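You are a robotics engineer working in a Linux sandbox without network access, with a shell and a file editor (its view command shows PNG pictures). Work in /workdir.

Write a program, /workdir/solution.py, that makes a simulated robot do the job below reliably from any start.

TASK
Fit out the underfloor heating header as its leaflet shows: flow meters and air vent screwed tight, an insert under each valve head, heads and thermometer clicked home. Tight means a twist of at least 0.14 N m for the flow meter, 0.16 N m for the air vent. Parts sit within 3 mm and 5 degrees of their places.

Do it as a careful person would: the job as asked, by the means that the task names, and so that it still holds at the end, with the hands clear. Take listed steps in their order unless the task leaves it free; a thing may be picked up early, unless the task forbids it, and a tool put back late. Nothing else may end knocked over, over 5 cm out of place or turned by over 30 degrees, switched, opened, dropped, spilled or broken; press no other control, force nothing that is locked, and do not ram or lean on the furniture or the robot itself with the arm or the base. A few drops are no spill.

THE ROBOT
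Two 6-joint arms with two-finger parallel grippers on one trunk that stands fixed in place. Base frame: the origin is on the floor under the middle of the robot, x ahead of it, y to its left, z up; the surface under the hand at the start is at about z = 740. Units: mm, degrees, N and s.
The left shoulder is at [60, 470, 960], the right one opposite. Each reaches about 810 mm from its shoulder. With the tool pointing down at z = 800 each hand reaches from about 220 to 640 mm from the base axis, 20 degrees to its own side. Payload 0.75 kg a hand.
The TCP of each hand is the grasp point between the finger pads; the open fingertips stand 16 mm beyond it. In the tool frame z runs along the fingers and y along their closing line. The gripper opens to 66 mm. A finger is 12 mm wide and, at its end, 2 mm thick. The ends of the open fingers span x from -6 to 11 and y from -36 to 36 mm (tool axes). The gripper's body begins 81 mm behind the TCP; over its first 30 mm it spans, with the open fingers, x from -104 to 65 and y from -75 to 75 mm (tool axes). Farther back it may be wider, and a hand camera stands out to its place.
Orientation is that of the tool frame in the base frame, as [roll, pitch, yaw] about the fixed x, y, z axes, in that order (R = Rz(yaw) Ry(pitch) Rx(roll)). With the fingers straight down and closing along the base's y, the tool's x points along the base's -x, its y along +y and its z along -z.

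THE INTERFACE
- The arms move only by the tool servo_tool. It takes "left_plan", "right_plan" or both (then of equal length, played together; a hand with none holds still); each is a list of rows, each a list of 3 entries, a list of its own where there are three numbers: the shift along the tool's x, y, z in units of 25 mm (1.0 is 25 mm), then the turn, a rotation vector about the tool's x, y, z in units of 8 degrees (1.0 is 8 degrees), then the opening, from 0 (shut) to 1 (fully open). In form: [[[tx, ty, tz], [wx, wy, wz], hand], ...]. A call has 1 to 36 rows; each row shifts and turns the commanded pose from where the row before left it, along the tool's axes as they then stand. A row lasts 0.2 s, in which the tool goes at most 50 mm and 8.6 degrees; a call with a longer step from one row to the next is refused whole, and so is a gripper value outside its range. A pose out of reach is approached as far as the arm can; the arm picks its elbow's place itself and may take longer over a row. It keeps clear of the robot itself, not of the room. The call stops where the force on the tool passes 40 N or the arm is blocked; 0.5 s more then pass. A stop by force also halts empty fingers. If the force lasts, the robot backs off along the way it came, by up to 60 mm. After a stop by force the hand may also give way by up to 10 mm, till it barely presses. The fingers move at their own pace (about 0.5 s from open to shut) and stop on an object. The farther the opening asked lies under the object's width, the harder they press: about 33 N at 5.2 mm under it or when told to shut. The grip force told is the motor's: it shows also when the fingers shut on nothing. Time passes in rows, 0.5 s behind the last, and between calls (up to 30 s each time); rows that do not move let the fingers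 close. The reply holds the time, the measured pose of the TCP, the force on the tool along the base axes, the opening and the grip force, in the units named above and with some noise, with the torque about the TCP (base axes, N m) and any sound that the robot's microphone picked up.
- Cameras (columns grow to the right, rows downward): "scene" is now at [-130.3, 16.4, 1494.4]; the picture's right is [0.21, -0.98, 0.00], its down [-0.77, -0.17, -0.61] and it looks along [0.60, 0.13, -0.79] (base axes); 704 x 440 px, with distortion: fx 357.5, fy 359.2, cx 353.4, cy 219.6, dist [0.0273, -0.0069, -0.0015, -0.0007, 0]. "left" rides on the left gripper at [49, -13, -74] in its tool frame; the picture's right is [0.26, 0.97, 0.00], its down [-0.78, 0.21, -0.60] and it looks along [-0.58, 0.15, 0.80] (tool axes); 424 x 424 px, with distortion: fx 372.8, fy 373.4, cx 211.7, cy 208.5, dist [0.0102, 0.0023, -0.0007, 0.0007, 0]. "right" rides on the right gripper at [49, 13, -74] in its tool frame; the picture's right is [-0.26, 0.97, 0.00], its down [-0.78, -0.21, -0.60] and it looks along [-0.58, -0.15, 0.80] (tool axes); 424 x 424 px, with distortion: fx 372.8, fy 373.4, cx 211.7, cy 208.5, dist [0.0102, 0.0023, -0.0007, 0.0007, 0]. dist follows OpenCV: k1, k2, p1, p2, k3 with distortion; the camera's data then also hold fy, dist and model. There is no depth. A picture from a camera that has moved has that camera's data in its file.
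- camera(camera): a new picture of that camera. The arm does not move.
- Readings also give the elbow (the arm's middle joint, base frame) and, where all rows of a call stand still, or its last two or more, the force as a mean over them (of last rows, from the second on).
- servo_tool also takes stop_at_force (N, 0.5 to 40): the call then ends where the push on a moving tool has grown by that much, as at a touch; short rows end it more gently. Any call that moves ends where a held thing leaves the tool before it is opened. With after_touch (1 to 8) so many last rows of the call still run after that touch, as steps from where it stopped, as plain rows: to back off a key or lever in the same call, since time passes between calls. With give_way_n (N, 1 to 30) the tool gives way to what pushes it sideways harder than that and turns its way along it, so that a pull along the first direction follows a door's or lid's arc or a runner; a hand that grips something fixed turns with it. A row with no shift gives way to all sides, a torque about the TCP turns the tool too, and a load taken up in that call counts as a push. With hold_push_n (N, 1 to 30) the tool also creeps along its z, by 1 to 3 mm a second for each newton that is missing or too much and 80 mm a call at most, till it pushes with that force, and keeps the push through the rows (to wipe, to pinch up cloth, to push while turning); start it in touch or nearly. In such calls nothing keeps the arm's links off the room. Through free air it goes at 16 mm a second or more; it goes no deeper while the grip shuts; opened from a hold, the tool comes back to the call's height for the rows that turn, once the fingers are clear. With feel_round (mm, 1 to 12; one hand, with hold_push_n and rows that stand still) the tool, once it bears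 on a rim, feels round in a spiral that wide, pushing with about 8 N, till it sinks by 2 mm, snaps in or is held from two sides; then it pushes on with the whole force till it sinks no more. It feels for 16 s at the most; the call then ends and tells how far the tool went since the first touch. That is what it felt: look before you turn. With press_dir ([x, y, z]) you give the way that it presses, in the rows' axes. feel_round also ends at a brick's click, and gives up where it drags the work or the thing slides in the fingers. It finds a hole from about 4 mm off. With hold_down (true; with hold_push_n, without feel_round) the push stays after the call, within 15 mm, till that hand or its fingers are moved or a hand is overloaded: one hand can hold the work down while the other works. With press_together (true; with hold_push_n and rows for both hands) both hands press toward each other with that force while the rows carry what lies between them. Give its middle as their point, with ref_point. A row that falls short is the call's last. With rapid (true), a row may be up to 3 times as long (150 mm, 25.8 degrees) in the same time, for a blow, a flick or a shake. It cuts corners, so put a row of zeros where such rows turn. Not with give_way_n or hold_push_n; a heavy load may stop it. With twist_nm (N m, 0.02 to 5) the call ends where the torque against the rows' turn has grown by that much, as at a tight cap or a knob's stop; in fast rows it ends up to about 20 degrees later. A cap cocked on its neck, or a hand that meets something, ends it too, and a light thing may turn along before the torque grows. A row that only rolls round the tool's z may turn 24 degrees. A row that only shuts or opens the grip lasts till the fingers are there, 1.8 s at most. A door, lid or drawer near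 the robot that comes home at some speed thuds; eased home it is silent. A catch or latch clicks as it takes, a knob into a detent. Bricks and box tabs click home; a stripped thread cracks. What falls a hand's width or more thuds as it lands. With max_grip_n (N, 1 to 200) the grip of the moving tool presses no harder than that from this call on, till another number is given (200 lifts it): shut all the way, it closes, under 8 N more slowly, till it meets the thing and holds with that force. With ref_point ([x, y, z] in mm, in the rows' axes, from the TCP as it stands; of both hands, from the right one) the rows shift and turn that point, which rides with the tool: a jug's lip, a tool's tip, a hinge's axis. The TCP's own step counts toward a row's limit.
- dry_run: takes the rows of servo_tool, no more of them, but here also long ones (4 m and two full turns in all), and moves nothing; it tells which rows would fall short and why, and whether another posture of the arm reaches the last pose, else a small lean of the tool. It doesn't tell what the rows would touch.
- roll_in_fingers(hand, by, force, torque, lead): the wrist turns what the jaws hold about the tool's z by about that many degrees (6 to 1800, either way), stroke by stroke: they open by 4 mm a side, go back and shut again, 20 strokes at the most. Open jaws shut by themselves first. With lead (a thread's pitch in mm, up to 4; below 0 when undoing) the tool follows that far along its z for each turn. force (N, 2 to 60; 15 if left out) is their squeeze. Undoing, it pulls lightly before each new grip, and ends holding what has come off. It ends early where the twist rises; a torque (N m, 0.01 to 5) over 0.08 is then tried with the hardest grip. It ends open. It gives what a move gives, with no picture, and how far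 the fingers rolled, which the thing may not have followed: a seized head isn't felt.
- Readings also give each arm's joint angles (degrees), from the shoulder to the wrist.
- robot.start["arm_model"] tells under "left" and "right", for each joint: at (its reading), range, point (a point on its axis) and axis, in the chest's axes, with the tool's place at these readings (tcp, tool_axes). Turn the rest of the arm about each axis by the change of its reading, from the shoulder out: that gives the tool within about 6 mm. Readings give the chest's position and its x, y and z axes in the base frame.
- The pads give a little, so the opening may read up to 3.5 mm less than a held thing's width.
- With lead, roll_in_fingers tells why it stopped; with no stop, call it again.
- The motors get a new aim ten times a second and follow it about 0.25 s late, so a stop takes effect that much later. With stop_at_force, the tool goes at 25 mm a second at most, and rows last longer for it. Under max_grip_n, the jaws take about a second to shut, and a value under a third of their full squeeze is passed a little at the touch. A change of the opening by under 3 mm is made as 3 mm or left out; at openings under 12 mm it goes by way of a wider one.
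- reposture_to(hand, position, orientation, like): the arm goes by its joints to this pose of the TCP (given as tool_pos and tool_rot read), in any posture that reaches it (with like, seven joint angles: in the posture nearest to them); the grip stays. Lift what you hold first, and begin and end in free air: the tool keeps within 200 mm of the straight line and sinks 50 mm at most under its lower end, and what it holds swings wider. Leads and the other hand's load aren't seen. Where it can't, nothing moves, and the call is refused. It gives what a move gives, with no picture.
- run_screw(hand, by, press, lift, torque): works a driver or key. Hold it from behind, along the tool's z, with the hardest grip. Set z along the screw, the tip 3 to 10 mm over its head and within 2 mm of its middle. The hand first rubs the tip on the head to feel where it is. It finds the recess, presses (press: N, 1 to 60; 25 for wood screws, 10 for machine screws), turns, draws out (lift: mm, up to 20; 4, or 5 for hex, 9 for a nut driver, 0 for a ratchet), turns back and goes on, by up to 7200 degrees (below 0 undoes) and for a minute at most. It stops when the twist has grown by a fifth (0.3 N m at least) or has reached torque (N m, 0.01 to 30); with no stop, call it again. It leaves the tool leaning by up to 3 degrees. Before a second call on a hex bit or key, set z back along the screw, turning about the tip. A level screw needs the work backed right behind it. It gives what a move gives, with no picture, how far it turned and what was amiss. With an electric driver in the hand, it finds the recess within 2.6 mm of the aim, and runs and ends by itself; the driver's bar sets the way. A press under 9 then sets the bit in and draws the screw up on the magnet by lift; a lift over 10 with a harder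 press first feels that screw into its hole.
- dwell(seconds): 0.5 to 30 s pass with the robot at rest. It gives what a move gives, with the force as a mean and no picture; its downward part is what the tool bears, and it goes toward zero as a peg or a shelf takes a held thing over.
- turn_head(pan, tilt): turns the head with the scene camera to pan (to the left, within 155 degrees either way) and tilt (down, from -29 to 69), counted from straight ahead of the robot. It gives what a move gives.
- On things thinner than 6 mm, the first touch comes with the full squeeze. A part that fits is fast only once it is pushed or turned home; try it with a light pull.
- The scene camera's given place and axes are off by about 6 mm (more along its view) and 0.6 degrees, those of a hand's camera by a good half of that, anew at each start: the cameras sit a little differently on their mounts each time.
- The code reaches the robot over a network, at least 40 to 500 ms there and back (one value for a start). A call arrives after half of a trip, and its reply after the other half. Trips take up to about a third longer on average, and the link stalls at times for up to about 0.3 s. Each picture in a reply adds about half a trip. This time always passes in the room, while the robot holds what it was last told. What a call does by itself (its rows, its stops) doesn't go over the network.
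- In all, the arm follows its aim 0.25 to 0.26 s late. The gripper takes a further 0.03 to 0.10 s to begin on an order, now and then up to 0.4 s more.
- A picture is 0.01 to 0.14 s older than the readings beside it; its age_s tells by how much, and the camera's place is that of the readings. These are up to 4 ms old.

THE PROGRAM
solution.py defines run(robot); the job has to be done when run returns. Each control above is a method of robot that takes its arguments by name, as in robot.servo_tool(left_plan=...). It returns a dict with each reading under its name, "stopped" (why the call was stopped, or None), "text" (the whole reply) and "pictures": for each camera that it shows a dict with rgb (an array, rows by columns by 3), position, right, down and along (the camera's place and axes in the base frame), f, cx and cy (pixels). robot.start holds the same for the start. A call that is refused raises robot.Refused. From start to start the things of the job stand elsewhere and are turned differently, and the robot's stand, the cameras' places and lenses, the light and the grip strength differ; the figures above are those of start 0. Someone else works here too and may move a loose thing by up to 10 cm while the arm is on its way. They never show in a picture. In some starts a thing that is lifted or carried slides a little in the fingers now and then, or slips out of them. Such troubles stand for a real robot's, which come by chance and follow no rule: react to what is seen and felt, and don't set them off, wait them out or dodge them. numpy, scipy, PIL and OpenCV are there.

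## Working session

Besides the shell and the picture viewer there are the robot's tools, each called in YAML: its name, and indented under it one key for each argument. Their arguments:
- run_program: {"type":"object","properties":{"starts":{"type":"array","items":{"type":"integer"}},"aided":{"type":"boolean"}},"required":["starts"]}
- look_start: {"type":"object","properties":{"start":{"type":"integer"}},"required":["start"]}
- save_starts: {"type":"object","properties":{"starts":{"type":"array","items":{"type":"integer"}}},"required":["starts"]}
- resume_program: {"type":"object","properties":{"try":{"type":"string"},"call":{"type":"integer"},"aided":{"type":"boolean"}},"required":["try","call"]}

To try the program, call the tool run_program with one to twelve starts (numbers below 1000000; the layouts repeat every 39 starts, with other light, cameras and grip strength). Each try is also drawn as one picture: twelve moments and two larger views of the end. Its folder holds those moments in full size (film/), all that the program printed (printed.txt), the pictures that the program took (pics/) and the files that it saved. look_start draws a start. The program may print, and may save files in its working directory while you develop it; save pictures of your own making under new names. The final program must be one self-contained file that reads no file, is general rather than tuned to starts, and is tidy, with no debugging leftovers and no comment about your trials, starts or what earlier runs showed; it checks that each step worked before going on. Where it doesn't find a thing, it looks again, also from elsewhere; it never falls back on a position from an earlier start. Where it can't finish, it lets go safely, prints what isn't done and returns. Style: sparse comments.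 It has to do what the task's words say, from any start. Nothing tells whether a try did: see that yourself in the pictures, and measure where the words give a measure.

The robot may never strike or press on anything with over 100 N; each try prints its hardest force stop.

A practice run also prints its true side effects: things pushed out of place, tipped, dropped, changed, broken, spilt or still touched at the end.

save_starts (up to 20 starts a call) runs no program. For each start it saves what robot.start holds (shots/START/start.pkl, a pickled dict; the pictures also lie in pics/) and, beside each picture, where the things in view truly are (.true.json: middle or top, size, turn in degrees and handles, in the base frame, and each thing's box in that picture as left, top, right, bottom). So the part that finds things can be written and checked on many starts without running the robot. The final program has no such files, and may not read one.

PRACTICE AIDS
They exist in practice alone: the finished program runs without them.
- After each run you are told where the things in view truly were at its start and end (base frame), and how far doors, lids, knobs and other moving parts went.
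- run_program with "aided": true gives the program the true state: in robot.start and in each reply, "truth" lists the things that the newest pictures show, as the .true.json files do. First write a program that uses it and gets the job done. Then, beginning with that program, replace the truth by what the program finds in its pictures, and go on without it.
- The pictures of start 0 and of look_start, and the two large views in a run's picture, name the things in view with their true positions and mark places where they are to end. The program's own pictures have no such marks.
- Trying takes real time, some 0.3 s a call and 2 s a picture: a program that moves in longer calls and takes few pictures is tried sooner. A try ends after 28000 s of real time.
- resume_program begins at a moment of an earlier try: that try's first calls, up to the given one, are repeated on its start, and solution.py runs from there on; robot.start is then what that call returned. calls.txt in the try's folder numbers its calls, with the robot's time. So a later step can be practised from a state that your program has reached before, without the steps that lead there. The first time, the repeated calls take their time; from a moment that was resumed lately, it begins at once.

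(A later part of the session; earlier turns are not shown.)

```bash
cd /workdir && wc -l src/*.py && cat src/k_job.py
```

```text
   181 src/a_geom.py
   166 src/b_solids.py
   122 src/c_things.py
   187 src/d_sight.py
   380 src/e_arm.py
   110 src/f_calib.py
   163 src/g_find.py
   231 src/h_plan.py
   181 src/i_site.py
   179 src/j_carry.py
   339 src/k_job.py
  2239 total
# ---------------------------------------------------------------- the job

NECK = pose(None, [0, 0, 6])  # about here a part tilts in its port
TIGHT = {METER: 0.14, VENT: 0.16}


class Job:
    def __init__(self, robot):
        self.site, self.carry, self.onward, self.dial_read = Site(robot), None, None, False
        self.done, self.clicked, self.presses = set(), set(), collections.Counter()

    @property
    def faults(self):
        return Trouble, self.site.robot.Refused, ValueError, IndexError

    def prepare(self):
        self.site.find_header()
        self.site.calibrate()
        self.site.search()

    def order(self, kind):
        """The ports in an order in which no fitted part stands in the way of the next."""
        site, grips = self.site, grips_of(kind)
        arm = site.arms[kind not in (METER, INSERT)]
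        ports = list(range(len(kind.places)))[::-arm.side]
        G, bodies = grips.G[grips.fit][::5], site.obstacles()
        first = next((i for i in ports if seat_costs(arm, kind, site.seat(kind, i), G, bodies).min() < 3), ports[-1])
        return sorted(ports, key=lambda i: abs(i - first))

    def choose(self, kind):
        """Brings a hand before the part that is best to take, and makes sure of where that lies."""
        site, searches, looked = self.site, 0, None
        for _ in range(12):
            pick = plan_pick([p for p in site.loose if p.kind is kind], self.onward, site.obstacles)
            if pick is None:
                if searches == 2:
                    break
                searches += 1
                site.search()
                continue
            dbg(' pick', pick.arm.name, pick.part.middle, 'slant', pick.slant, 'cost', pick.cost, pick.onward, 'open', pick.opening - pick.width, pick.ready)
            arm, part = pick.arm, pick.part
            if pick.ready and looked in part.views:
                return pick
            site.go(arm, arm.solve(pick.T @ BACK))
            arm.hand(OPEN)
            looked = arm.look()
            site.update([looked])
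            if part not in site.loose:
                site.search(part.middle)
            elif looked not in part.views:
                part.tries += 1
        raise Trouble("no %s is found that can be taken" % kind.name)

    def fetch(self, kind, index):
        """Ends with a part in a grip that suits the port."""
        site, seat = self.site, self.site.seat(kind, index)
        self.onward = {arm: onward_costs(arm, kind, seat, site.obstacles()) for arm in site.arms}
        least = min(cost.min() for cost in self.onward.values())
        for _ in range(8):
            pick = self.choose(kind)
            if not approach(site, pick):
                pick.part.tries += 1
                continue
            self.carry = Carry(site, pick)
            site.loose.remove(pick.part)
            self.carry.lift()
            cost = self.carry.seat_turn(seat)[1]
            dbg('  seat cost', cost, least)
            if pick.width == kind.grips[0][1] and cost < least + 4 + pick.part.moves:
                return
            self.lay_down()
        raise Trouble("no good grip on the %s" % kind.name)

    def lay_down(self):
        carry = self.carry
        carry.lay_down(self.onward)
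        self.carry = None
        self.site.loose.append(carry.part)
        self.site.update([carry.arm.look()])

    def measure(self, view, key):
        """Finds a part in its port. Returns how far it stands above its place, and its seat as this view shows it."""
        site, (kind, index) = self.site, key
        part = site.fitted[key]
        header = Body(HEADER, site.header_in(view, kind.places[index], []))
        others = [header] + [b for b in site.bodies(part) if b is not site.header]
        seat = header.T @ inv(site.header.T) @ site.seat(kind, index)
        upright = pose(swing_to(part.axis, EZ) @ part.T[:3, :3], seat[:3, 3])
        leans = turn(grid(*[span(7 * (kind in (INSERT, THERMOMETER)), 7)] * 2, [0]))
        poses = shifted((upright @ NECK @ pose(leans) @ inv(NECK))[:, None], grid([0], [0], np.arange(-3, 20, 0.5)))
        seen = Part(kind, shifted(upright, 3 * EZ))
        acquire(view, seen, poses.reshape(-1, 4, 4), others, 2.0, 6, spread=(0.7, 0.7, 3, 4, 4, 0.01))
        near = shifted(upright, (seen.foot[2] - seat[2, 3]) * EZ)
        agreement = fit(seen, [view], others, (0.5, 0.5, 3, 10, 10, 0.01), ((3, 1.5), (3, 1)), near @ NECK, near)[0]
        if kind is THERMOMETER:
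            self.dial_read = read_dial(seen, [Evidence(view, others)], others)
        snap('measure', [view], [seen, header], others[1:])
        dbg('   stands', agreement, seen.foot - seat[:3, 3], 'tilt', angle(seen.axis, seat[:3, 2]), 'spin', bearing((inv(seat) @ seen.T)[:3, 0]))
        if agreement < (0.19 if kind is INSERT else 0.26):
            raise Trouble("the %s is not seen in its port" % kind.name)
        part.T = rigid(site.header.T @ inv(header.T) @ seen.T)
        return seen.foot[2] - seat[2, 3], seat

    def misfit(self, key):
        """A fitted part's height over its place, its tilt and its turn, as last seen."""
        T = inv(self.site.seat(*key)) @ self.site.fitted[key].T
        return T[2, 3], angle(T[:3, 2], EZ), bearing(T[:3, 0])

    def faces_front(self, key, within):
        if key[0] is not THERMOMETER:
            return True
        if not (self.dial_read or self.in_port(key) and self.dial_read):
            raise Trouble("the thermometer's dial is not seen")
        return abs(self.misfit(key)[2]) < within

    def stand_by(self, key):
        """Brings an open hand before a part that is to be turned. Returns the arm, its grip and the ends of its swing."""
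        site, kind = self.site, key[0]
        arm, G, ends = plan_strokes(site.arms, Part(kind, site.seat(*key)), site.obstacles(site.fitted[key]))
        dbg('  strokes', arm.name, ends[0] - ends[1], 'slant', angle(G[:3, 2], -EZ), G[2, 3])
        site.go(arm, arm.solve(spun(pose(None, site.fitted[key].foot), ends[0]) @ G @ BACK))
        arm.hand(kind.grips[0][1] + 10, 25)
        return arm, G, ends

    def stroke(self, arm, ends, G, force, push=0.0):
        """Grips at one end of a swing, goes to the other and opens again. Returns the turn and the twist felt last."""
        for _ in range(3):
            arm.swing(ends[0], G)
            if norm(arm.error(ends[0] @ G)[:3]) < 4:
                break
            arm.move(ends[0] @ G, 2)
        opening, before = arm.opening, arm.T
        arm.hand(0, force)
        if arm.width < opening - 16:
            arm.hand(opening)
            raise Trouble("the fingers have shut on nothing")
        done = arm.swing(ends[1], G, free=False, push=push)
        turned, torque = -turn_of(arm.T[:3, :3] @ before[:3, :3].T)[2], arm.torque(ends[1][:3, 3])
        dbg('    stroke', arm.width, turned, torque, arm.reply[arm.name + '_ft_force'], (before[:3,3] - (ends[0] @ G)[:3,3]), arm.error(ends[1] @ G)[:3])
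        if push and done:
            arm.relax()
        arm.hand(opening, force)
        return turned, torque

    def screw(self, key):
        """Turns a part clockwise, stroke by stroke, until it is down and the fingers slip on it with enough twist."""
        kind, (arm, G, spins) = key[0], self.stand_by(key)
        heights, twists, stalls = [], [], 0
        for _ in range(15):
            height, seat = self.measure(arm.look(), key)
            stalls = stalls + 1 if heights and heights[-1] - height < 0.25 else 0
            heights.append(height)
            if stalls and height < 0.8 + 0.3 * min(stalls, 4):
                rise = twists[-1] - min(twists)
                dbg('  rise', rise, twists)
                if rise > TIGHT[kind] + 0.03 or stalls > 2:
                    arm.move(arm.T @ BACK)
                    return
            ends = spun(pose(None, seat[:3, 3] + np.clip(height - 0.6, 0, 9) * EZ), spins)
            if len(heights) == 1:
                arm.move(ends[0] @ G, 4)
            strokes, force = [], 200 if kind is VENT or stalls else 25
            while sum(turned for turned, _ in strokes) < 225:
                if len(strokes) > 4 + 400 / np.ptp(spins):
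                    raise Trouble("the hand does not get round the %s" % kind.name)
                strokes.append(self.stroke(arm, ends, G, force, 6 * (stalls > 0 and height > 1)))
            twists.append(np.mean([torque for _, torque in strokes]))
            arm.swing(ends[0], G)
        raise Trouble("the %s does not screw down" % kind.name)

    def align(self, key):
        """Turns the thermometer in its pocket until the triangle is at the front."""
        part, (arm, G, (start, end)) = self.site.fitted[key], self.stand_by(key)
        for _ in range(6 + int(180 / (start - end))):
            height, seat = self.measure(arm.look(), key)
            spin = np.clip(self.misfit(key)[2], end - start, start - end)
            if abs(spin) < 1.5:
                return
            ends = spun(pose(None, seat[:3, 3] + height * EZ), (start + end + np.array([spin, -spin])) / 2)
            arm.swing(ends[0], G @ BACK)
            arm.move(ends[0] @ G, 4)
            part.T = spun(part.T, -self.stroke(arm, ends, G, 12)[0])
            arm.move(arm.T @ BACK)

    def press(self, key):
        """Presses a part home with the fingertips on its top."""
        site, (kind, index) = self.site, key
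        part, tried = site.fitted[key], []
        for most in (27.5, 30, 32.5):
            arm, T, V = plan_press(site.arms, kind, site.seat(kind, index), site.obstacles(part), tried)
            dbg('  press', arm.name, 'slant', angle(T[:3, 2], -EZ))
            tried.append(T[:3, 2])
            site.go(arm, arm.solve(V))
            arm.hand(OPEN)
            height, seat = self.measure(arm.look(), key)
            T = seat @ inv(site.seat(kind, index)) @ T
            lean = (part.axis - site.header.T[:3, 2]) * (kind.face[0] - NECK[2, 3]) * [1, 1, 0]
            arm.move(shifted(V, max(T[2, 3] - V[2, 3] + height + 30, 0) * EZ))
            arm.hand(kind.face[1], 20)
            arm.move(shifted(T, lean + (height + 20) * EZ), 5)
            arm.move(shifted(T, lean + (height + 7) * EZ), 3)
            press = Press(arm, T, FINGERTIP)
            press.touch(height, lean)
            down = press.sink(1.5 if kind is INSERT or key in self.clicked else -3, most)
            if kind is INSERT or self.presses[key]:
                press.rock()
            if down or kind is INSERT:
                press.settle()
            if press.clicked:
                self.clicked.add(key)
            self.presses[key] += 1
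            arm.relax()
            arm.move(shifted(arm.T, 18 * EZ), 3)
            arm.hand(OPEN)
            arm.move(arm.T @ pose(None, [0, 0, -15]))
            arm.move(V)
            self.measure(arm.look(), key)
            if self.home(key):
                return
        raise Trouble("the %s does not go home" % kind.name)

    def home(self, key):
        """Whether a pushed part sits well; the more it has been pressed, the less is to be gained by pressing again."""
        (height, tilt, _), presses = self.misfit(key), min(self.presses[key], 5)
        if key in self.clicked:
            return height < 1.2 + 0.3 * presses and tilt < 2 + 0.5 * presses
        return height < 0.7 + 0.15 * presses and tilt < 2 + 0.5 * presses and presses > (key[0] is not INSERT)

    def fit(self, key):
        site, (kind, index) = self.site, key
        if key not in site.fitted:
            self.fetch(kind, index)
            dbg_point(self, 'held')
            carry = self.carry
            if carry.fit(index):
                self.clicked.add(key)
            carry.release()
            site.fitted[key], self.carry = carry.part, None
            self.measure(carry.arm.look(), key)
            dbg_point(self, 'placed')
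        if kind.thread:
            return self.screw(key)
        for _ in range(3):
            if not self.faces_front(key, 2):
                self.align(key)
        if not self.home(key):
            self.press(key)
        if not self.faces_front(key, 3.5):
            raise Trouble("the %s is turned out of true" % kind.name)

    def in_port(self, key):
        """Looks into a port, from a second side if need be, whether the part is there."""
        site, seat = self.site, self.site.seat(*key)
        site.fitted[key] = Part(key[0], seat)
        for _ in range(2):
            for view in site.survey(apply(seat, (key[0].length + 6) * EZ[None]), site.arms, 1, (150, 210)):
                with contextlib.suppress(Trouble):
                    return self.measure(view, key)
        del site.fitted[key]

    def free_hands(self):
        """Lays down what is held and draws the hands clear. Returns where a part may have been lost."""
        carry = self.carry
        if carry:
            carry.arm.relax()
            if carry.holds() and carry.arm.opening == 0:
                carry.arm.move(shifted(carry.arm.T, 30 * EZ))
                self.lay_down()
                return []
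        self.carry, places = None, [carry.arm.T[:3, 3], carry.part.middle] if carry else []
        for arm in self.site.arms:
            arm.back_off(self.site.obstacles())
        return places

    def recover(self, key):
        """Finds out where a part is after a step has failed."""
        site, port = self.site, self.site.seat(*key)[:3, 3]
        places = self.free_hands() or [port] * (key in site.fitted)
        if not places or norm(places[0][:2] - port[:2]) < 70 and self.in_port(key):
            return
        known = site.count(key[0])
        for near in places + [None]:
            if site.count(key[0]) <= known:
                site.search(near)

    def attempt(self, key):
        for tries in range(5):
            try:
                dbg('==', key[0].name, key[1])
                dbg_point(self, 'begin')
                if tries or self.carry:
                    self.recover(key)
                self.fit(key)
                return self.done.add(key)
            except self.faults as trouble:
                print("%s %d: %s" % (key[0].name, key[1] + 1, trouble))
                dbg('TROUBLE', trouble, '' if isinstance(trouble, Trouble) else traceback.format_exc())
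        with contextlib.suppress(*self.faults):
            self.recover(key)

    def work(self):
        for kind in KINDS * 2:
            for index in self.order(kind) if any(k is kind for k, _ in self.undone()) else ():
                if (kind, index) not in self.done and (kind is not HEAD or (INSERT, index) in self.done):
                    self.attempt((kind, index))

    def undone(self):
        return [(kind, i) for kind in KINDS for i in range(len(kind.places)) if (kind, i) not in self.done]

    def finish(self):
        for step in (self.free_hands, self.let_go, self.site.park):
            with contextlib.suppress(*self.faults):
                step()
        for kind, index in self.undone():
            print("Not done: %s %d" % (kind.name, index + 1))
        if not self.undone():
            print("The header is fitted out.")

    def let_go(self):
        """Lowers a part that could not be laid down neatly, until it bears on something."""
        if self.carry:
            arm = self.carry.arm
            with contextlib.suppress(*self.faults):
                spot = min(self.site.clear_spots(), key=lambda s: norm(s - arm.T[:3, 3]))
                arm.move(shifted(arm.T, (spot - arm.T[:3, 3]) * [1, 1, 0]))
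                arm.move(shifted(arm.T, (spot[2] + 8 - apply(arm.T, self.carry.load())[:, 2].min()) * EZ), 4)
            Press(arm, arm.T, np.zeros(3)).sink(-100, 2.5)
            self.carry.release()


def run(robot):
    job = Job(robot)
    try:
        job.prepare()
        job.work()
    except job.faults as trouble:
        print("Stopped:", trouble)
    job.finish()
```

```bash
cd /workdir && cat src/j_carry.py
```

```text
# ---------------------------------------------------------------- a part in the hand

FINE = np.array([1, 1, 0.25, 0.35, 0.35, 0.1])
PROBES = [(0, 0), (0, 0), (1.5, 0), (-1.5, 0), (0, 1.5), (0, -1.5)]


def approach(site, pick):
    """Brings the open fingers round the part, checking on the way that it still lies there."""
    arm, part = pick.arm, pick.part
    grip = inv(part.T) @ pick.T
    arm.hand(pick.opening)
    arm.move(pick.T @ BACK)
    arm.move(pick.T @ pose(None, [0, 0, -16]))
    view = arm.look()
    trial = refit(Part(part.kind, part.T), [Evidence(view, site.fixtures())], site.bodies(part), 2.0, 1.5, 2.0)
    dbg('  close', trial.quality, trial.middle - part.middle, angle(trial.axis, part.axis))
    snap('close', [view], [trial], site.bodies(part))
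    if trial.quality < 0.42:
        arm.move(pick.T @ BACK)
        return False
    part.T = trial.T
    T = part.T @ grip
    arm.move(T @ pose(None, [0, 0, -4]), 3)
    arm.move(T, 2)
    if norm(arm.error(T)[:3]) > 1.2:
        arm.nudge(T, np.zeros(3), np.array([1, 1, 1, 0.3, 0.3, 0.3]))
    dbg('  at grip', arm.error(T))
    return True


class Carry:
    """A part between the fingers; `held` is its pose in the tool's frame."""

    def __init__(self, site, pick):
        self.site, self.arm, self.part, self.width = site, pick.arm, pick.part, pick.width
        self.kind, self.held = pick.part.kind, inv(pick.arm.T) @ pick.part.T
        self.held = self.centred()

    def centred(self):
        axis = self.held[:3, 2]
        return pose(swing_to(axis, axis * [1, 0, 1]) @ self.held[:3, :3], self.held[:3, 3] * [1, 0, 1])

    def holds(self):
        return 4 < self.arm.width < self.width + 3

    def check(self):
        if not self.holds():
            raise Trouble("the %s is not in the hand" % self.kind.name)
        self.part.T = self.arm.T @ self.held

    def load(self):
        return apply(self.held, self.kind.skin)

    def lift(self):
        self.arm.hand(0, 12)
        self.arm.hand(0)
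        dbg('  shut', self.arm.width, self.arm.reply[self.arm.name + '_gripper_force'])
        self.arm.move(shifted(self.arm.T, 60 * EZ))
        self.sense()

    def sense(self):
        """Looks how the part sits in the fingers. Returns the view."""
        self.check()
        view, bodies, axis = self.arm.look(), self.site.bodies(), self.held[:3, 2]
        pivot = self.arm.T @ pose(np.c_[unit(np.cross(EY, axis)), EY, unit(axis * [1, 0, 1])])
        before, limits = self.arm.T @ self.held, dict(spread=(2, 1, 2, 3, 4, 0.01), pivot=pivot)
        self.part.T = before
        best = 1.1 * fit(self.part, [view], bodies, passes=((4, 2.5), (3, 1.5), (3, 1.5)), **limits)[0], self.part.T
        for scale in (1, 2.5):
            if best[0] > 0.5 + 0.1 * (self.kind is METER):
                break
            slides = grid(span(5, 1), [0], span(11, 1), [0], span(18, 3), [0]) * scale
            self.part.T = centred = self.arm.T @ self.centred()
            poses = pivot @ pose(turn(slides[:, 3:]), slides[:, :3]) @ inv(pivot) @ centred
            agreement = acquire(view, self.part, poses, bodies, 2.0, 6, **limits)[0]
            best = max(best, (agreement / scale ** 0.2, self.part.T), key=lambda b: b[0])
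        self.part.T = best[1] if best[0] > 0.25 else before
        if self.kind is THERMOMETER:
            read_dial(self.part, [Evidence(view, self.site.fixtures())], bodies)
        self.held = rigid(inv(self.arm.T) @ self.part.T)
        dbg('    in hand', best[0], 'slid', twist_of(inv(pivot) @ self.part.T @ inv(before) @ pivot), 'slant', bearing(-self.held[[2, 0], 2]), 'w', self.arm.width)
        snap('hand', [view], [self.part], self.site.bodies())
        return view

    def tool(self, T):
        return T @ inv(self.held)

    def bring(self, T):
        q = self.arm.solve(self.tool(T))
        if self.arm.ease(q) < -9:
            raise Trouble("the %s cannot be carried there" % self.kind.name)
        self.site.go(self.arm, q, load=self.load(), pace=0.8)
        self.check()

    def release(self, spare=12):
        self.arm.relax()
        self.part.T = self.arm.T @ self.held
        self.arm.hand(self.width + spare, 20)
        self.arm.move(self.arm.T @ BACK, 5)

    def lay_down(self, onward):
        site, arm, part = self.site, self.arm, self.part
        T = plan_put(arm, part, self.held, site.clear_spots(), onward, site.obstacles())
        if T is None:
            raise Trouble("the %s cannot be laid down" % self.kind.name)
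        dbg('  put', apply(T, self.kind.middle), angle(T[:3, 2], EZ))
        self.bring(shifted(T, 45 * EZ))
        self.sense()
        arm.move(self.tool(shifted(T, 10 * EZ)))
        arm.move(self.tool(shifted(T, -3 * EZ)), 2, free=False, rest=1)
        self.check()
        dbg('  down', twist_of(inv(T) @ part.T), part.middle - apply(T, self.kind.middle))
        self.release()
        part.moves += 1

    def seat_turn(self, seat, near=None):
        """The turn of the seat that suits this grip best, and its cost."""
        spins = np.arange(0, 360, 4.0)
        cost = seat_costs(self.arm, self.kind, seat, inv(self.held)[None], self.site.obstacles(), spins)[0]
        cost = cost + (np.roll(cost, 2).clip(0, 5) + np.roll(cost, -2).clip(0, 5)) / 10
        if self.kind is THERMOMETER:
            cost[1:] += TWIDDLE + np.abs(wrap(spins[1:])) / 180
        k = np.argmin(cost if near is None else cost + np.minimum(np.abs(wrap(spins - near)) / 20, 1.5))
        return spins[k], cost[k]

    def enter(self, index):
        """Sets the part's lower end into its port. Returns the press that holds it there."""
        site, arm, place = self.site, self.arm, self.kind.places[index]
        seat = site.seat(self.kind, index)
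        spin, header = self.seat_turn(seat)[0], site.header.T

        def over(height, aside=(0, 0)):
            return header @ pose(None, [*place[:2], RIM + height]) @ pose(about(EZ, 180 + spin)) @ pose(None, [*aside, 0])

        def standing():
            self.check()
            return twist_of(inv(over(0)) @ self.part.T)

        for _ in range(3):
            self.bring(over(45))
            self.sense()
            before, (spin, cost) = spin, self.seat_turn(seat, spin)
            if cost > 14:
                raise Trouble("the %s has slid too far in the fingers" % self.kind.name)
            if abs(wrap(spin - before)) < 10:
                break
        for probe in PROBES:
            for height in (26, 16 if self.kind is HEAD else 12):
                arm.move(self.tool(over(height)), 3)
                view = self.sense()
                header = site.header_in(view, place, [self.part])
                dbg('   over', height, standing())
                snap('over', [view], [self.part, Body(HEADER, header)], site.bodies(site.header))
            for height in (11, 8, 5.5, 3.5, 2):
                if standing()[2] > height + 0.5 and norm(standing()[:2] - probe) > 0.5 + height / 8 or standing()[2] > height + 4:
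                    arm.nudge(self.tool(over(height, probe)), self.held[:3, 3], FINE)
                    dbg('   nudged', standing())
            foot, axis = self.held[:3, 3], self.held[:3, 2]
            press = Press(arm, self.tool(over(0, probe)), foot + axis * (axis @ ([2, 0, 8] - foot)))
            press.sink(-4, 7.5)
            self.sense()
            if -3.3 < standing()[2] < -1.8:
                press.rock(1.5)
                press.sink(press.off[2] - 1.5, 12.5)
                self.sense()
            dbg('   set', standing())
            if standing()[2] < -3:
                return press
            arm.relax()
            arm.move(shifted(arm.T, 22 * EZ), 3)
        raise Trouble("the %s does not go into its port" % self.kind.name)

    def fit(self, index):
        """Puts the part into its port as far as a light push takes it. Returns whether it clicked."""
        press = self.enter(index)
        depth = RIM - self.kind.places[index][2] - self.kind.thread + 1
        press.sink(-8 if self.kind is THERMOMETER else -depth, 7.5)
        self.check()
        return press.clicked
```

```bash
cd /workdir && cat src/i_site.py
```

```text
# ---------------------------------------------------------------- what is where

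class Site:
    """The robot's knowledge of the bench, and the looking that keeps it true."""

    def __init__(self, robot):
        self.robot, self.rng = robot, np.random.default_rng(1)
        self.arms = [Arm(robot, name) for name in ("left", "right")]
        self.header, self.blocks, self.loose, self.fitted = Body(HEADER, pose(None, [540, 20, TOP])), [], [], {}

    def fixtures(self):
        return [self.header, Body(LEAFLET, self.header.T), Body(BENCH, self.header.T), *self.fitted.values()]

    def bodies(self, but=None):
        """What the cameras may see."""
        return [b for b in self.fixtures() + self.blocks + self.loose if b is not but]

    def obstacles(self, but=None):
        return self.bodies(but) + [Body(NEIGHBOURS, self.header.T), Body(STAND)]

    def seat(self, kind, index):
        return self.header.T @ pose(about(EZ, 180), kind.places[index])

    def spots(self, step=4.0):
        """Points on the table, the header's board and the blocks."""
        P = apply(self.header.T, grid(np.arange(-240, 290, step), span(488, step), [0]))
        for body in [self.header, *self.blocks]:
            top = body.pieces[0].corners[:, 2].max()
            P[gaps(P + (top - 2) * EZ, [Body(body.pieces[:1], body.T)], 5) < 0, 2] += top
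        return P[gaps(P + 12 * EZ, self.fixtures(), 5) > 2]

    def park(self, but=None):
        for arm in self.arms:
            if arm is not but and np.abs(arm.q - arm.home()).max() > 8:
                arm.travel(arm.home(), self.obstacles())

    def go(self, arm, q, but=None, load=None, pace=1.0):
        self.park(arm)
        arm.travel(q, self.obstacles(but), load, pace)

    def look_from(self, arm, q):
        """A view from that posture, or from as far towards it as the arm gets."""
        with contextlib.suppress(Trouble):
            self.go(arm, q)
            if arm.opening < OPEN:
                arm.hand(OPEN)
        return arm.look()

    def find_header(self):
        picture = self.robot.start["pictures"]["scene"]
        for pan in (0, -15, 15, None):
            view = View(picture, camera_pose(picture))
            self.header.T = pose(None, [540, 20, TOP])
            poses = shifted(self.header.T, grid(span(170, 5), span(220, 5), [0]))
            bench = [Body(BENCH, self.header.T)]
            if acquire(view, self.header, poses, bench, blur=1.5, spread=(20, 20, 8, 0.7, 0.7, 2))[0] > 0.27:
                return
            if pan is not None:
                for arm in self.arms:
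                    arm.travel(arm.home(), bench)
                self.robot.turn_head(pan=pan, tilt=50)
                picture = self.robot.camera(camera="scene")["pictures"]["scene"]
        raise Trouble("the header is not to be seen")

    def calibrate(self):
        calibration = Calibration(self.arms, self.header)
        calibration.solve()
        self.park()
        for arm, sights in zip(self.arms, calibration.sights):
            views = [arm.first_view]
            calibration.see_fingers(arm, views)
            for count in (7, 4, 4):
                for q in calibration.best_views(arm, self.rng, self.obstacles(), count):
                    views.append(self.look_from(arm, q))
                    calibration.see_header(arm, views[-1], self.fixtures()[1:], 10 if len(sights) < 2 else 5)
                if len(sights) >= 6:
                    break
            else:
                raise Trouble("the %s hand's camera does not make out the header" % arm.name)
            calibration.see_fingers(arm, views)
            dbg('calibrated', arm.name, len(sights), arm.offset, twist_of(self.header.T))

    def survey(self, marks, arms, most, distances=(280, 380)):
        """Views from above that show these points."""
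        options, bodies = [], self.fixtures()
        for arm in arms:
            targets = marks[self.rng.integers(len(marks), size=4000)]
            T, Q = viewpoints(arm, self.rng, targets, distances, (0, 60), len(targets))
            i = np.argsort((T @ arm.mount)[:, 2, 2] + self.rng.uniform(0, 0.2, len(T)))[:30 + 10 * most]
            for k in i[arm.room(T[i], self.obstacles(), OPEN, cap=45) > 30] if len(i) else ():
                view = arm.first_view.moved(T[k] @ arm.mount, [Body(fingers(OPEN, -62, 5), T[k])])
                to = marks - view.eye
                shown = view.inside(view.project(marks), 30) & (angle(to, -EZ) < 50) & (to @ view.T[:3, 2] > 0)
                shown[shown] = cast(bodies + view.cover, view.eye, unit(to[shown]))[0] > norm(to[shown], axis=1)
                options.append((arm, Q[k], shown * unit(to)[:, 2] ** 2))
        chosen, seen = [], np.zeros(len(marks))
        while options and len(chosen) < most:
            gains = [np.maximum(shown - seen, 0).mean() for _, _, shown in options]
            if max(gains) < 0.012:
                break
            chosen.append(options.pop(int(np.argmax(gains))))
            seen = np.maximum(seen, chosen[-1][2])
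        dbg('survey', len(chosen), (seen > 0).mean())
        views = []
        for arm in sorted(arms, key=lambda a: -np.abs(a.q - a.home()).max()):
            views += [self.look_from(arm, q) for q in tour(arm.q, [q for a, q, _ in chosen if a is arm])]
        return views

    def search(self, near=None, radius=130.0):
        """Looks over the whole table, or round a point, and notes what lies there."""
        marks = self.spots(22.0) + 15 * EZ
        if near is None:
            self.update(self.survey(marks, self.arms, 14), whole=True)
        else:
            marks = marks[np.argsort(norm(marks - near, axis=1))[:int(np.pi * (radius / 22) ** 2)]]
            self.update(self.survey(marks, [min(self.arms, key=lambda a: norm(a.chain.shoulder - near))], 3))

    def update(self, views, whole=False):
        """Follows the known things into these views, forgets those that have gone and adds new ones."""
        proofs = [Evidence(view, self.fixtures()) for view in views]
        if not proofs:
            return
        if whole:
            self.blocks = find_blocks(proofs, self.header.T, self.fixtures()) or self.blocks
        for part in list(self.loose):
            bare, shown = likeness(part.kind, part.T[None], proofs, TABLE)[:, 0]
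            if shown > 0.4:
                trial = refit(Part(part.kind, part.T), proofs, self.bodies(part), lean=4.0)
                dbg('  follow', part.kind.name, trial.quality, bare, shown, trial.middle - part.middle)
                if trial.quality > 0.55:
                    part.T, part.quality, part.views = trial.T, trial.quality, views
                elif bare > -0.2 or shown > 0.8:
                    self.loose.remove(part)
        for proof in proofs:
            proof.cover(self.loose)
        if self.add_parts(proofs, views) and len(views) > 1:
            self.add_parts(proofs, views)
        for part in self.loose:
            if part.kind is THERMOMETER and part.views is views:
                read_dial(part, proofs, self.bodies(part))
        snap('update', views, self.loose + self.blocks, self.fixtures())

    def add_parts(self, proofs, views):
        spots, known = self.spots(), len(self.loose)
        spots = spots[(gaps(spots + 12 * EZ, self.loose, 12) > 8) & np.any([p.sees(spots, 40) for p in proofs], 0)]
        for part in find_parts(proofs, spots, self.bodies()):
            likely = part.quality > 0.62 or self.count(part.kind) < len(part.kind.places)
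            apart = not any(overlap(part, other) or overlap(other, part) for other in self.loose)
            if likely and apart and likeness(part.kind, part.T[None], proofs)[1, 0] > 0.5:
                part.views = views
                self.loose.append(part)
                dbg('  new', part.kind.name, part.quality, part.middle, part.axis)
                for proof in proofs:
                    proof.cover([part])
        return len(self.loose) > known

    def clear_spots(self, count=14):
        """Places on the table, well apart, where a part may be laid down."""
        P = self.spots(15.0)
        x, y, z = apply(inv(self.header.T), P).T
        P = P[(x > -205) & (x < 100) & (np.abs(y) < 380) & (z < 1)]
        clear = gaps(P + 10 * EZ, [b for b in self.obstacles() if b.pieces is not BENCH], 80)
        merit, spots = clear - np.abs(P[:, 1]) / 15 - P[:, 0] / 15, []
        for k in np.argsort(-merit):
            if len(spots) < count and clear[k] > 40 and all(norm(P[k] - s) > 50 for s in spots):
                spots.append(P[k])
        if not spots:
            raise Trouble("there is no clear place on the table")
        return np.array(spots)

    def header_in(self, view, place, others):
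        """The header's pose as this view shows it round one port."""
        header = Body(HEADER, self.header.T)
        pivot = header.T @ pose(None, [*place[:2], RIM])
        others = [*others, *(b for b in self.bodies(self.header) if b not in others)]
        agreement = fit(header, [view], others, (2, 2, 2, 0.3, 0.3, 0.3), ((12, 7), (7, 4), (4, 2.5), (3, 1.5)), pivot)[0]
        dbg('    header', agreement, twist_of(inv(pivot) @ header.T @ inv(self.header.T) @ pivot))
        return header.T if agreement > 0.2 else self.header.T

    def count(self, kind):
        return sum(p.kind is kind for p in [*self.loose, *self.fitted.values()])
```

```bash
cd /workdir && cat src/e_arm.py
```

```text
# ---------------------------------------------------------------- the arms

OPEN = 66.0
BACK = pose(None, [0, 0, -45])
PER_ROW = np.array([3.0, 2.5, 3.0, 5.0, 4.0, 6.0])
REVERSAL = np.array([0.03, 0.08, 0.06, 0.2, 0.1, 0.2])
FLIP_COST = np.array([0.4, 2.0, 0.7, 0.3, 0.5, 0.1])
STIFFNESS = np.array([2.0, 4.4, 5.1, 0.9, 1.6, 0.21])  # N m for each degree that a joint lags


def lattice(corners, step):
    """Points on the faces of a six-sided block; its corners are given in the order of itertools.product."""
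    c = np.reshape(corners, (2, 2, 2, 3)).astype(float)
    counts = [int(np.ceil(norm(np.diff(c, axis=k), axis=-1).max() / step)) + 1 for k in range(3)]
    f = grid(*(np.linspace(0, 1, n) for n in counts))
    f = f[np.isin(f, (0, 1)).any(1)]
    w = np.stack([1 - f, f], -1)
    return np.einsum("ni,nj,nk,ijkc->nc", w[:, 0], w[:, 1], w[:, 2], c)


@functools.lru_cache(None)
def hull(opening, side):
    """Points on the hand, and the room that each of them needs."""
    def block(xs, ys, zs, step=20):
        return lattice(list(itertools.product(xs, ys, zs)), step)

    def prism(corners, ys, step):
        return lattice([(x, y, z) for x, z in corners for y in ys], step)

    tip = lattice(fingers(opening, -14)[0].corners, 6.5)
    root = fingers(opening)[0].corners[4:]
    finger = np.vstack([lattice(np.vstack([fingers(opening, -20)[0].corners[4:], root]), 13),
                        block((-27, 27), opening / 2 + np.array([4, 27]), (-62, -42), 18)])
    body = np.vstack([block((-28, 24), (-75, 75), (-100, -70), 26), block((-38, 38), (-36, 36), (-235, -130), 36),
                      prism([(46, -76), (56, -68), (53, -89), (63, -79)], -15 * side + np.array([-11, 11]), 12),
                      prism([(-58, -117), (-98, -99), (-67, -138), (-109, -119)], (-23, 23), 23)])
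    parts = [(tip, 0.0), (tip * [1, -1, 1], 0.0), (finger, 2.0), (finger * [1, -1, 1], 2.0), (body, 4.0)]
    return np.vstack([p for p, _ in parts]), np.concatenate([np.full(len(p), m) for p, m in parts])


class Slack:
    """Learns how far friction and weight leave each joint behind its command, for either way of moving.

    The last term is the drift of the command since it was last known."""

    def __init__(self):
        self.x = np.array([[0, 0, 0.13, 0, 0], [0, -1.6, 0.5, 0.75, 0], [-0.3, 0, 0.1, 0.3, 0],
                           [0, -0.3, 0.2, 0, 0], [0.05, -0.45, 0.22, 0, 0], [0, 0, 0.15, 0, 0]])
        self.P = np.tile(np.diag(np.square([0.1, 0.2, 0.08, 0.15, 0.1])), (6, 1, 1))

    @staticmethod
    def terms(load, way):
        return np.stack([np.ones_like(load), load, way, way * np.abs(load), np.ones_like(load)], -1)

    def lag(self, load, way):
        return np.sum(self.terms(load, way) * self.x, -1)

    def doubt(self, amount):
        self.P[:, 4, 4] += np.square(amount)

    def reset(self, amount):
        self.x[:, 4] = self.P[:, 4] = self.P[:, :, 4] = 0
        self.doubt(amount)

    def learn(self, load, way, lag, noise):
        a = self.terms(load, way)
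        Pa = np.einsum("jkl,jl->jk", self.P, a)
        miss = lag - self.lag(load, way)
        spread = np.maximum(np.sum(a * Pa, 1), np.square(miss / 2))
        Pa[:, 4] += spread - np.sum(a * Pa, 1)
        self.P[:, 4, 4] += spread - np.einsum("jk,jkl,jl->j", a, self.P, a)
        gain = Pa / (spread + noise ** 2)[:, None]
        self.x += gain * miss[:, None]
        self.P -= gain[:, :, None] * Pa[:, None]


class Arm:
    """Poses and joint angles are the true ones: the readings plus the calibrated offsets."""

    def __init__(self, robot, name):
        self.robot, self.name, self.side = robot, name, 1 if name == "left" else -1
        self.chain = Chain(robot.start["arm_model"][name], robot.start["chest position"])
        self.offset, self.slack, self.way, self.lead = np.zeros(6), Slack(), np.zeros(6), np.zeros(6)
        self.take(robot.start)
        self.command, self.synced, self.goal = self.read, False, self.q
        self.given_mount = self.mount = inv(self.read) @ camera_pose(robot.start["pictures"][name])
        self.first_view = View(robot.start["pictures"][name], self.mount)
        self.opening, self.force, self.heard = OPEN, 200, ""

    def take(self, reply):
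        self.reply, self.overloaded = reply, "force" in str(reply.get("stopped"))
        turned = Rotation.from_euler("xyz", reply[self.name + "_tool_rot"], degrees=True).as_matrix()
        self.read = pose(turned, reply[self.name + "_tool_pos"])
        self.width = reply[self.name + "_grip_width"]
        rough = np.array(reply[self.name + "_joint angles"])[JOINTS]
        fine = self.chain.inverse(self.read)
        self.angles = fine if np.all(np.abs(fine - rough) < 2) else rough

    @property
    def q(self):
        return self.angles + self.offset

    @property
    def T(self):
        return self.chain.forward(self.q)

    def solve(self, T):
        return self.chain.inverse(T)

    def ease(self, q):
        """Degrees to the nearest joint limit, stretched elbow or straight wrist."""
        q = q - self.offset
        low, high = np.maximum(self.chain.limits[:, 0] + 4, [-110, -60, 24, -170, 12, -170]), self.chain.limits[:, 1] - 5
        return np.nan_to_num(np.minimum(q - low, high - q).min(-1), nan=-99.0)

    def look(self):
        picture = self.robot.camera(camera=self.name)["pictures"][self.name]
        angles = self.chain.inverse(camera_pose(picture) @ inv(self.given_mount))
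        if 0.03 < np.abs(angles - self.angles).max() < 5:
            self.angles = angles
        T = self.T
        view = View(picture, T @ self.mount, [Body(fingers(self.width, -62, 0.5), T)])
        dbg_set(view, call=self.robot.n, name=self.name)
        return view

    def send(self, aims, **options):
        """Plays commanded poses, one a row. Returns whether they were all played."""
        rows, last = [], self.command
        for aim in aims:
            x = twist_of(inv(last) @ aim)
            n = int(max(norm(x[:3]) / 48, norm(x[3:]) / 8.4)) + 1
            for T in blend(last, aim, np.arange(1, n + 1) / n):
                x, last = twist_of(inv(last) @ T), T
                rows.append([(x[:3] / 25).tolist(), (x[3:] / 8).tolist(), self.opening / OPEN])
        for k in range(0, len(rows), 36):
            self.take(self.robot.servo_tool(**{self.name + "_plan": rows[k:k + 36]}, max_grip_n=self.force, **options))
            self.heard += str(self.reply.get("heard"))
            if self.reply["stopped"] or "out of reach" in self.reply["text"]:
                self.slack.reset(0.3)
                self.command, self.way, self.goal, self.lead = self.at_rest(), np.zeros(6), self.q, np.zeros(6)
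                self.synced = False
                return False
        self.command = last
        return True

    def at_rest(self):
        """The command under which the arm stays where it is and pushes on nothing."""
        return self.chain.forward(self.angles + self.slack.lag(self.chain.load(self.q), np.zeros(6)))

    def reposture(self, T):
        rot = Rotation.from_matrix(T[:3, :3]).as_euler("xyz", degrees=True)
        with contextlib.suppress(self.robot.Refused):
            self.take(self.robot.reposture_to(hand=self.name, position=T[:3, 3].tolist(), orientation=rot.tolist(),
                                              like=self.reply[self.name + "_joint angles"]))
            self.command, self.synced, self.way = T, True, np.zeros(6)

    def sync(self):
        """Makes the command known again; in free air only."""
        if not self.synced or np.abs(self.slack.x[:, 4] * [2, 1, 1, 0.4, 1, 0.4]).max() > 0.6:
            self.slack.reset(0.1)
            self.reposture(self.at_rest())

    def creep(self, Q):
        """Goes on in small repostures while the arm is so stretched that mere friction reads as a large force."""
        for q in itertools.takewhile(lambda _: self.q[2] < 45, Q[:15]):
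            self.reposture(self.chain.forward(q - self.offset + self.slack.lag(self.chain.load(q), np.sign(q - self.q))))
            dbg('   creep', self.q - q, self.reply['stopped'])
            if self.reply["stopped"] or np.abs(q - self.q).max() > 2:
                break

    def play(self, Q, free=True, push=0.0, rest=0, **options):
        """Follows joint angles, one set a row, with the command led by the joints' slack.

        In touch (not `free`) the path goes on from the last one's end, wherever the hand has got to,
        and the command may lead further, so as to push down with `push` newtons."""
        Q, before = np.vstack([self.q if free else self.goal, Q]), self.angles
        ways, way, turned = [], self.way, Q[0]
        for q in Q[1:]:
            moves = (np.abs(q - turned) > REVERSAL) | ((q - turned) * way > 0)
            way, turned = np.where(moves, np.sign(q - turned), way), np.where(moves, q, turned)
            ways.append(way)
        ways = np.array(ways[:1] + ways)
        lead = -push * np.degrees(self.chain.jacobian(Q[-1])[2]) / 1000 / STIFFNESS
        aims = Q - self.offset + self.slack.lag(self.chain.load(Q), ways) + np.linspace(self.lead, lead, len(Q))
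        moved = np.abs(np.diff(Q, axis=0)).sum(0)
        if free and self.synced:
            aims = np.where(moved < 0.01, np.nan_to_num(self.chain.inverse(self.command) - aims[-1]) + aims, aims)
        aims = np.vstack([aims[int(np.array_equal(ways[0], self.way)):]] + [aims[-1]] * rest)
        done = self.send(self.chain.forward(aims), **options)
        if done:
            self.goal, self.way, self.lead = Q[-1], way, lead
            if free:
                self.slack.doubt(0.1 + 0.015 * np.sqrt(moved.max()))
                slid = (moved > 0.01) & (((self.angles - before) * way > 0.05) | (moved > 1) | ((Q[-1] - self.q) * way > 0.05))
                self.slack.learn(self.chain.load(self.q), way, aims[-1] - self.angles, np.where(slid, 0.05, 99.0))
        return done

    def relax(self):
        """Takes back any push, so that the hand stays where it is when it lets go."""
        self.goal, self.way, self.lead = self.q, np.zeros(6), np.zeros(6)
        self.send(blend(self.command, self.at_rest(), [0.5, 1]))

    def torque(self, point):
        """The twist on the hand about the upright through a point."""
        force, torque = (np.array(self.reply[self.name + key]) for key in ("_ft_force", "_wrist_torque"))
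        return (torque + np.cross(self.T[:3, 3] - point, force) / 1000)[2]

    def paced(self, Q, pace=1.0, least=1):
        """Rows along a path of joint angles, slow enough for friction to stay under the force limit."""
        steps = np.abs(np.diff(Q, axis=0)) / PER_ROW
        steps[:, 2] *= np.clip(45 / (Q[1:, 2] - 20), 1, 3)
        time = np.r_[0, np.cumsum(np.maximum(steps.max(1) / pace, least / len(steps)))]
        rows = np.linspace(0, time[-1], int(time[-1] + 0.99) + 1)[1:]
        return np.stack([np.interp(rows, time, q) for q in Q.T], -1)

    def follow(self, path, least=1, free=True, **options):
        """Goes through the poses that `path` gives from where the hand is; in free air it tries again after a stop."""
        for pace in (1.0, 0.5, 0.3, None, 0.3):
            Q = self.solve(path(self.T if free else self.chain.forward(self.goal), np.linspace(0, 1, 41)))
            if self.ease(Q[1:]).min() < -9 or np.isnan(Q).any():
                raise Trouble("a move leaves the arm's reach")
            if pace is None:
                self.creep(self.paced(Q, 0.6))
                continue
            done = self.play(self.paced(Q, 1.3 * pace, least), free, **options)
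            if done or not free or not self.overloaded:
                return done
        raise Trouble("the arm is stopped")

    def move(self, T, step=6.0, free=True, rows=1, **options):
        """Goes straight to a pose, `step` mm a row."""
        x = twist_of(inv(self.T if free else self.chain.forward(self.goal)) @ T)
        least = int(max(norm(x[:3]), 3 * norm(x[3:])) / step) + rows
        return self.follow(lambda start, shares: blend(start, T, shares), least, free, **options)

    def swing(self, T, by, **options):
        """Goes round the upright through a pose's origin; `by` is the tool's pose in that frame."""
        def path(start, shares):
            spin = bearing((inv(T) @ start @ inv(by))[:3, 0])
            return spun(T, spin * (1 - shares)) @ blend(inv(spun(T, spin)) @ start, by, np.minimum(4 * shares, 1))
        return self.follow(path, 3, rest=1, **options)

    def error(self, T):
        return np.r_[T[:3, 3] - self.T[:3, 3], turn_of(T[:3, :3] @ self.T[:3, :3].T)]

    def nudge(self, T, point, weight):
        """A small correction of a point of the tool, in which as few joints as possible reverse."""
        arm, e, J = self.T[:3, :3] @ point, self.error(T), self.chain.jacobian(self.q)
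        e[:3] += np.cross(np.radians(e[3:]), arm)
        J[:3] += np.cross(np.radians(J[3:].T), arm).T
        A, b, way = np.vstack([J * weight[:, None], 0.15 * np.eye(6)]), np.r_[e * weight, np.zeros(6)], np.where(self.way < 0, -1, 1)
        options = []
        for flips in [(), *itertools.combinations((0, 2, 3, 4, 5), 1), *itertools.combinations((0, 2, 3, 4, 5), 2)]:
            sign = np.where(np.isin(range(6), flips), -way, way)
            step, miss = nnls(A * sign, b)
            options.append((miss ** 2 + sum(FLIP_COST[j] ** 2 for j in flips), tuple(step * sign)))
        return self.play([self.q + min(options)[1]])

    def home(self):
        return self.solve(pose(np.diag([-1.0, 1, -1]), [300, 400 * self.side, 1020]))

    def hand(self, opening, force=200):
        self.opening, self.force = float(np.clip(opening, 0, OPEN)), force
        self.send([self.command])

    def room(self, T, bodies, opening=None, load=None, cap=30.0):
        """The least room round the hand, and round points that it carries, at each pose."""
        points, need = hull(round(self.width if opening is None else opening), self.side)
        if load is not None:
            points, need = np.vstack([points, load]), np.r_[need, np.zeros(len(load))]
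        poses = T.reshape(-1, 4, 4)
        chunks = np.array_split(poses, len(poses) // 300 + 1)
        return np.concatenate([(gaps(apply(c, points), bodies, cap + 7) - need).min(-1) for c in chunks]).reshape(T.shape[:-2])

    def back_off(self, bodies):
        """Lets go and draws the hand out from between things."""
        if self.room(self.T, bodies) < 20:
            self.relax()
            self.hand(max(self.width + 6, self.opening), 20)
            with contextlib.suppress(Trouble):
                self.move(self.T @ BACK, 4)

    def route(self, q, bodies, load, pace):
        """A way by the joints, with the shoulder raised as far as obstacles ask."""
        lift, best = np.array([0, 1.0, 0, 0, 0, 0]), None
        ends = self.room(self.chain.forward(np.array([self.q, q])), bodies, load=load)
        for a, b in sorted(itertools.product((0, 5, 11, 20, 32), repeat=2), key=sum):
            stops = [self.q, self.q - a * lift, q - b * lift, q]
            legs = [np.linspace(u, v, 12) for u, v in zip(stops, stops[1:]) if norm(u - v) > 1e-6]
            Q = np.vstack([self.paced(leg, pace) for leg in legs] or [q[None]])
            T = self.chain.forward(Q)
            way = np.cumsum(norm(np.diff(T[:, :3, 3], axis=0, prepend=self.T[None, :3, 3]), axis=1))
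            need = np.minimum(25, np.minimum(ends[0] - 2 + way / 6, ends[1] - 2 + (way[-1] - way) / 6))
            spare = (self.room(T, bodies, load=load) - need).min()
            if best is None or spare > best[0]:
                best = spare, Q
            if spare >= 0:
                break
        if best[0] < -20:
            raise Trouble("no free way for the arm")
        return best[1]

    def travel(self, q, bodies, load=None, pace=1.0):
        for slower in (1.0, 0.6, 0.4):
            self.sync()
            if self.play(self.route(q, bodies, load, pace * slower), rest=1):
                return
            if not self.overloaded:
                break
            self.creep(self.route(q, bodies, load, 0.6))
        raise Trouble("the arm was stopped on its way")


class Press:
    """Sinks a point of the tool along the upright through its place at pose T, and keeps it from drifting aside."""

    def __init__(self, arm, T, point):
        self.arm, self.T, self.point = arm, T, point
        self.bias, self.low, self.force = np.zeros(6), np.inf, 0.0
        arm.heard = ""

    @property
    def off(self):
        return apply(self.arm.T, self.point) - apply(self.T, self.point)

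    @property
    def clicked(self):
        return "snap" in self.arm.heard or "click" in self.arm.heard

    @property
    def aim(self):
        R = turn(self.bias[3:]) @ self.T[:3, :3]
        return pose(R, apply(self.T, self.point) + self.bias[:3] + self.low * EZ - R @ self.point)

    def step(self, gain=0.5):
        """Returns whether the push may go on."""
        error = np.r_[-self.off[:2], 0, self.arm.error(self.T)[3:]]
        gain /= 1 + self.force / 20
        self.bias = np.clip(self.bias + gain * np.sign(error) * np.maximum(np.abs(error) - 0.5, 0), -5, 5)
        self.low = min(self.low, self.off[2] - 2.5)
        done = self.arm.move(self.aim, 1.5, False, 2, push=self.force, rest=1)
        felt = self.arm.reply[self.arm.name + "_ft_force"]
        dbg('     F', self.force, 'off', self.off, 'bias', self.bias[:3], felt, self.arm.width)
        return done and felt[2] < 33

    def touch(self, height, lean):
        """Comes down on a top that stands so high and leans so far aside, and from then on aims to set it upright."""
        self.T = shifted(self.T, lean)
        self.sink(height - 2, 0)
        self.sink(height + 2.5, 5)
        self.T = shifted(self.T, np.r_[self.off[:2], 0] - lean)
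        self.force = 7.5
        self.step(0)

    def rock(self, reach=3.5):
        """Circles under the push, so that what is cocked can settle."""
        self.force, self.bias[:2] = min(self.force, 22.5), self.bias[:2] / 2
        circle = np.r_[0.5, np.ones(15), 0.6, 0.3, 0][:, None] * reach * heading(40.0 * np.arange(19))
        Q = self.arm.solve(shifted(self.aim, circle))
        if np.isfinite(Q).all():
            self.arm.play(Q, False, self.force, 1)
        dbg('     rocked', self.off, self.arm.reply[self.arm.name + "_ft_force"])

    def sink(self, height, most):
        """Pushes harder whenever it stalls, up to `most` newtons. Returns whether it clicked or got down so far."""
        for _ in range(45):
            before = self.off[2]
            if before < height or self.clicked or self.force > most or not self.step():
                break
            if before - self.off[2] < 0.6:
                self.force += 2.5
        return self.off[2] < height or self.clicked

    def settle(self):
        """Pushes a little harder, until it sinks no more."""
        for k in range(5):
            before = self.off[2]
            self.force += 2.5
            if not self.step() or k and before - self.off[2] < 0.2:
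                break
```

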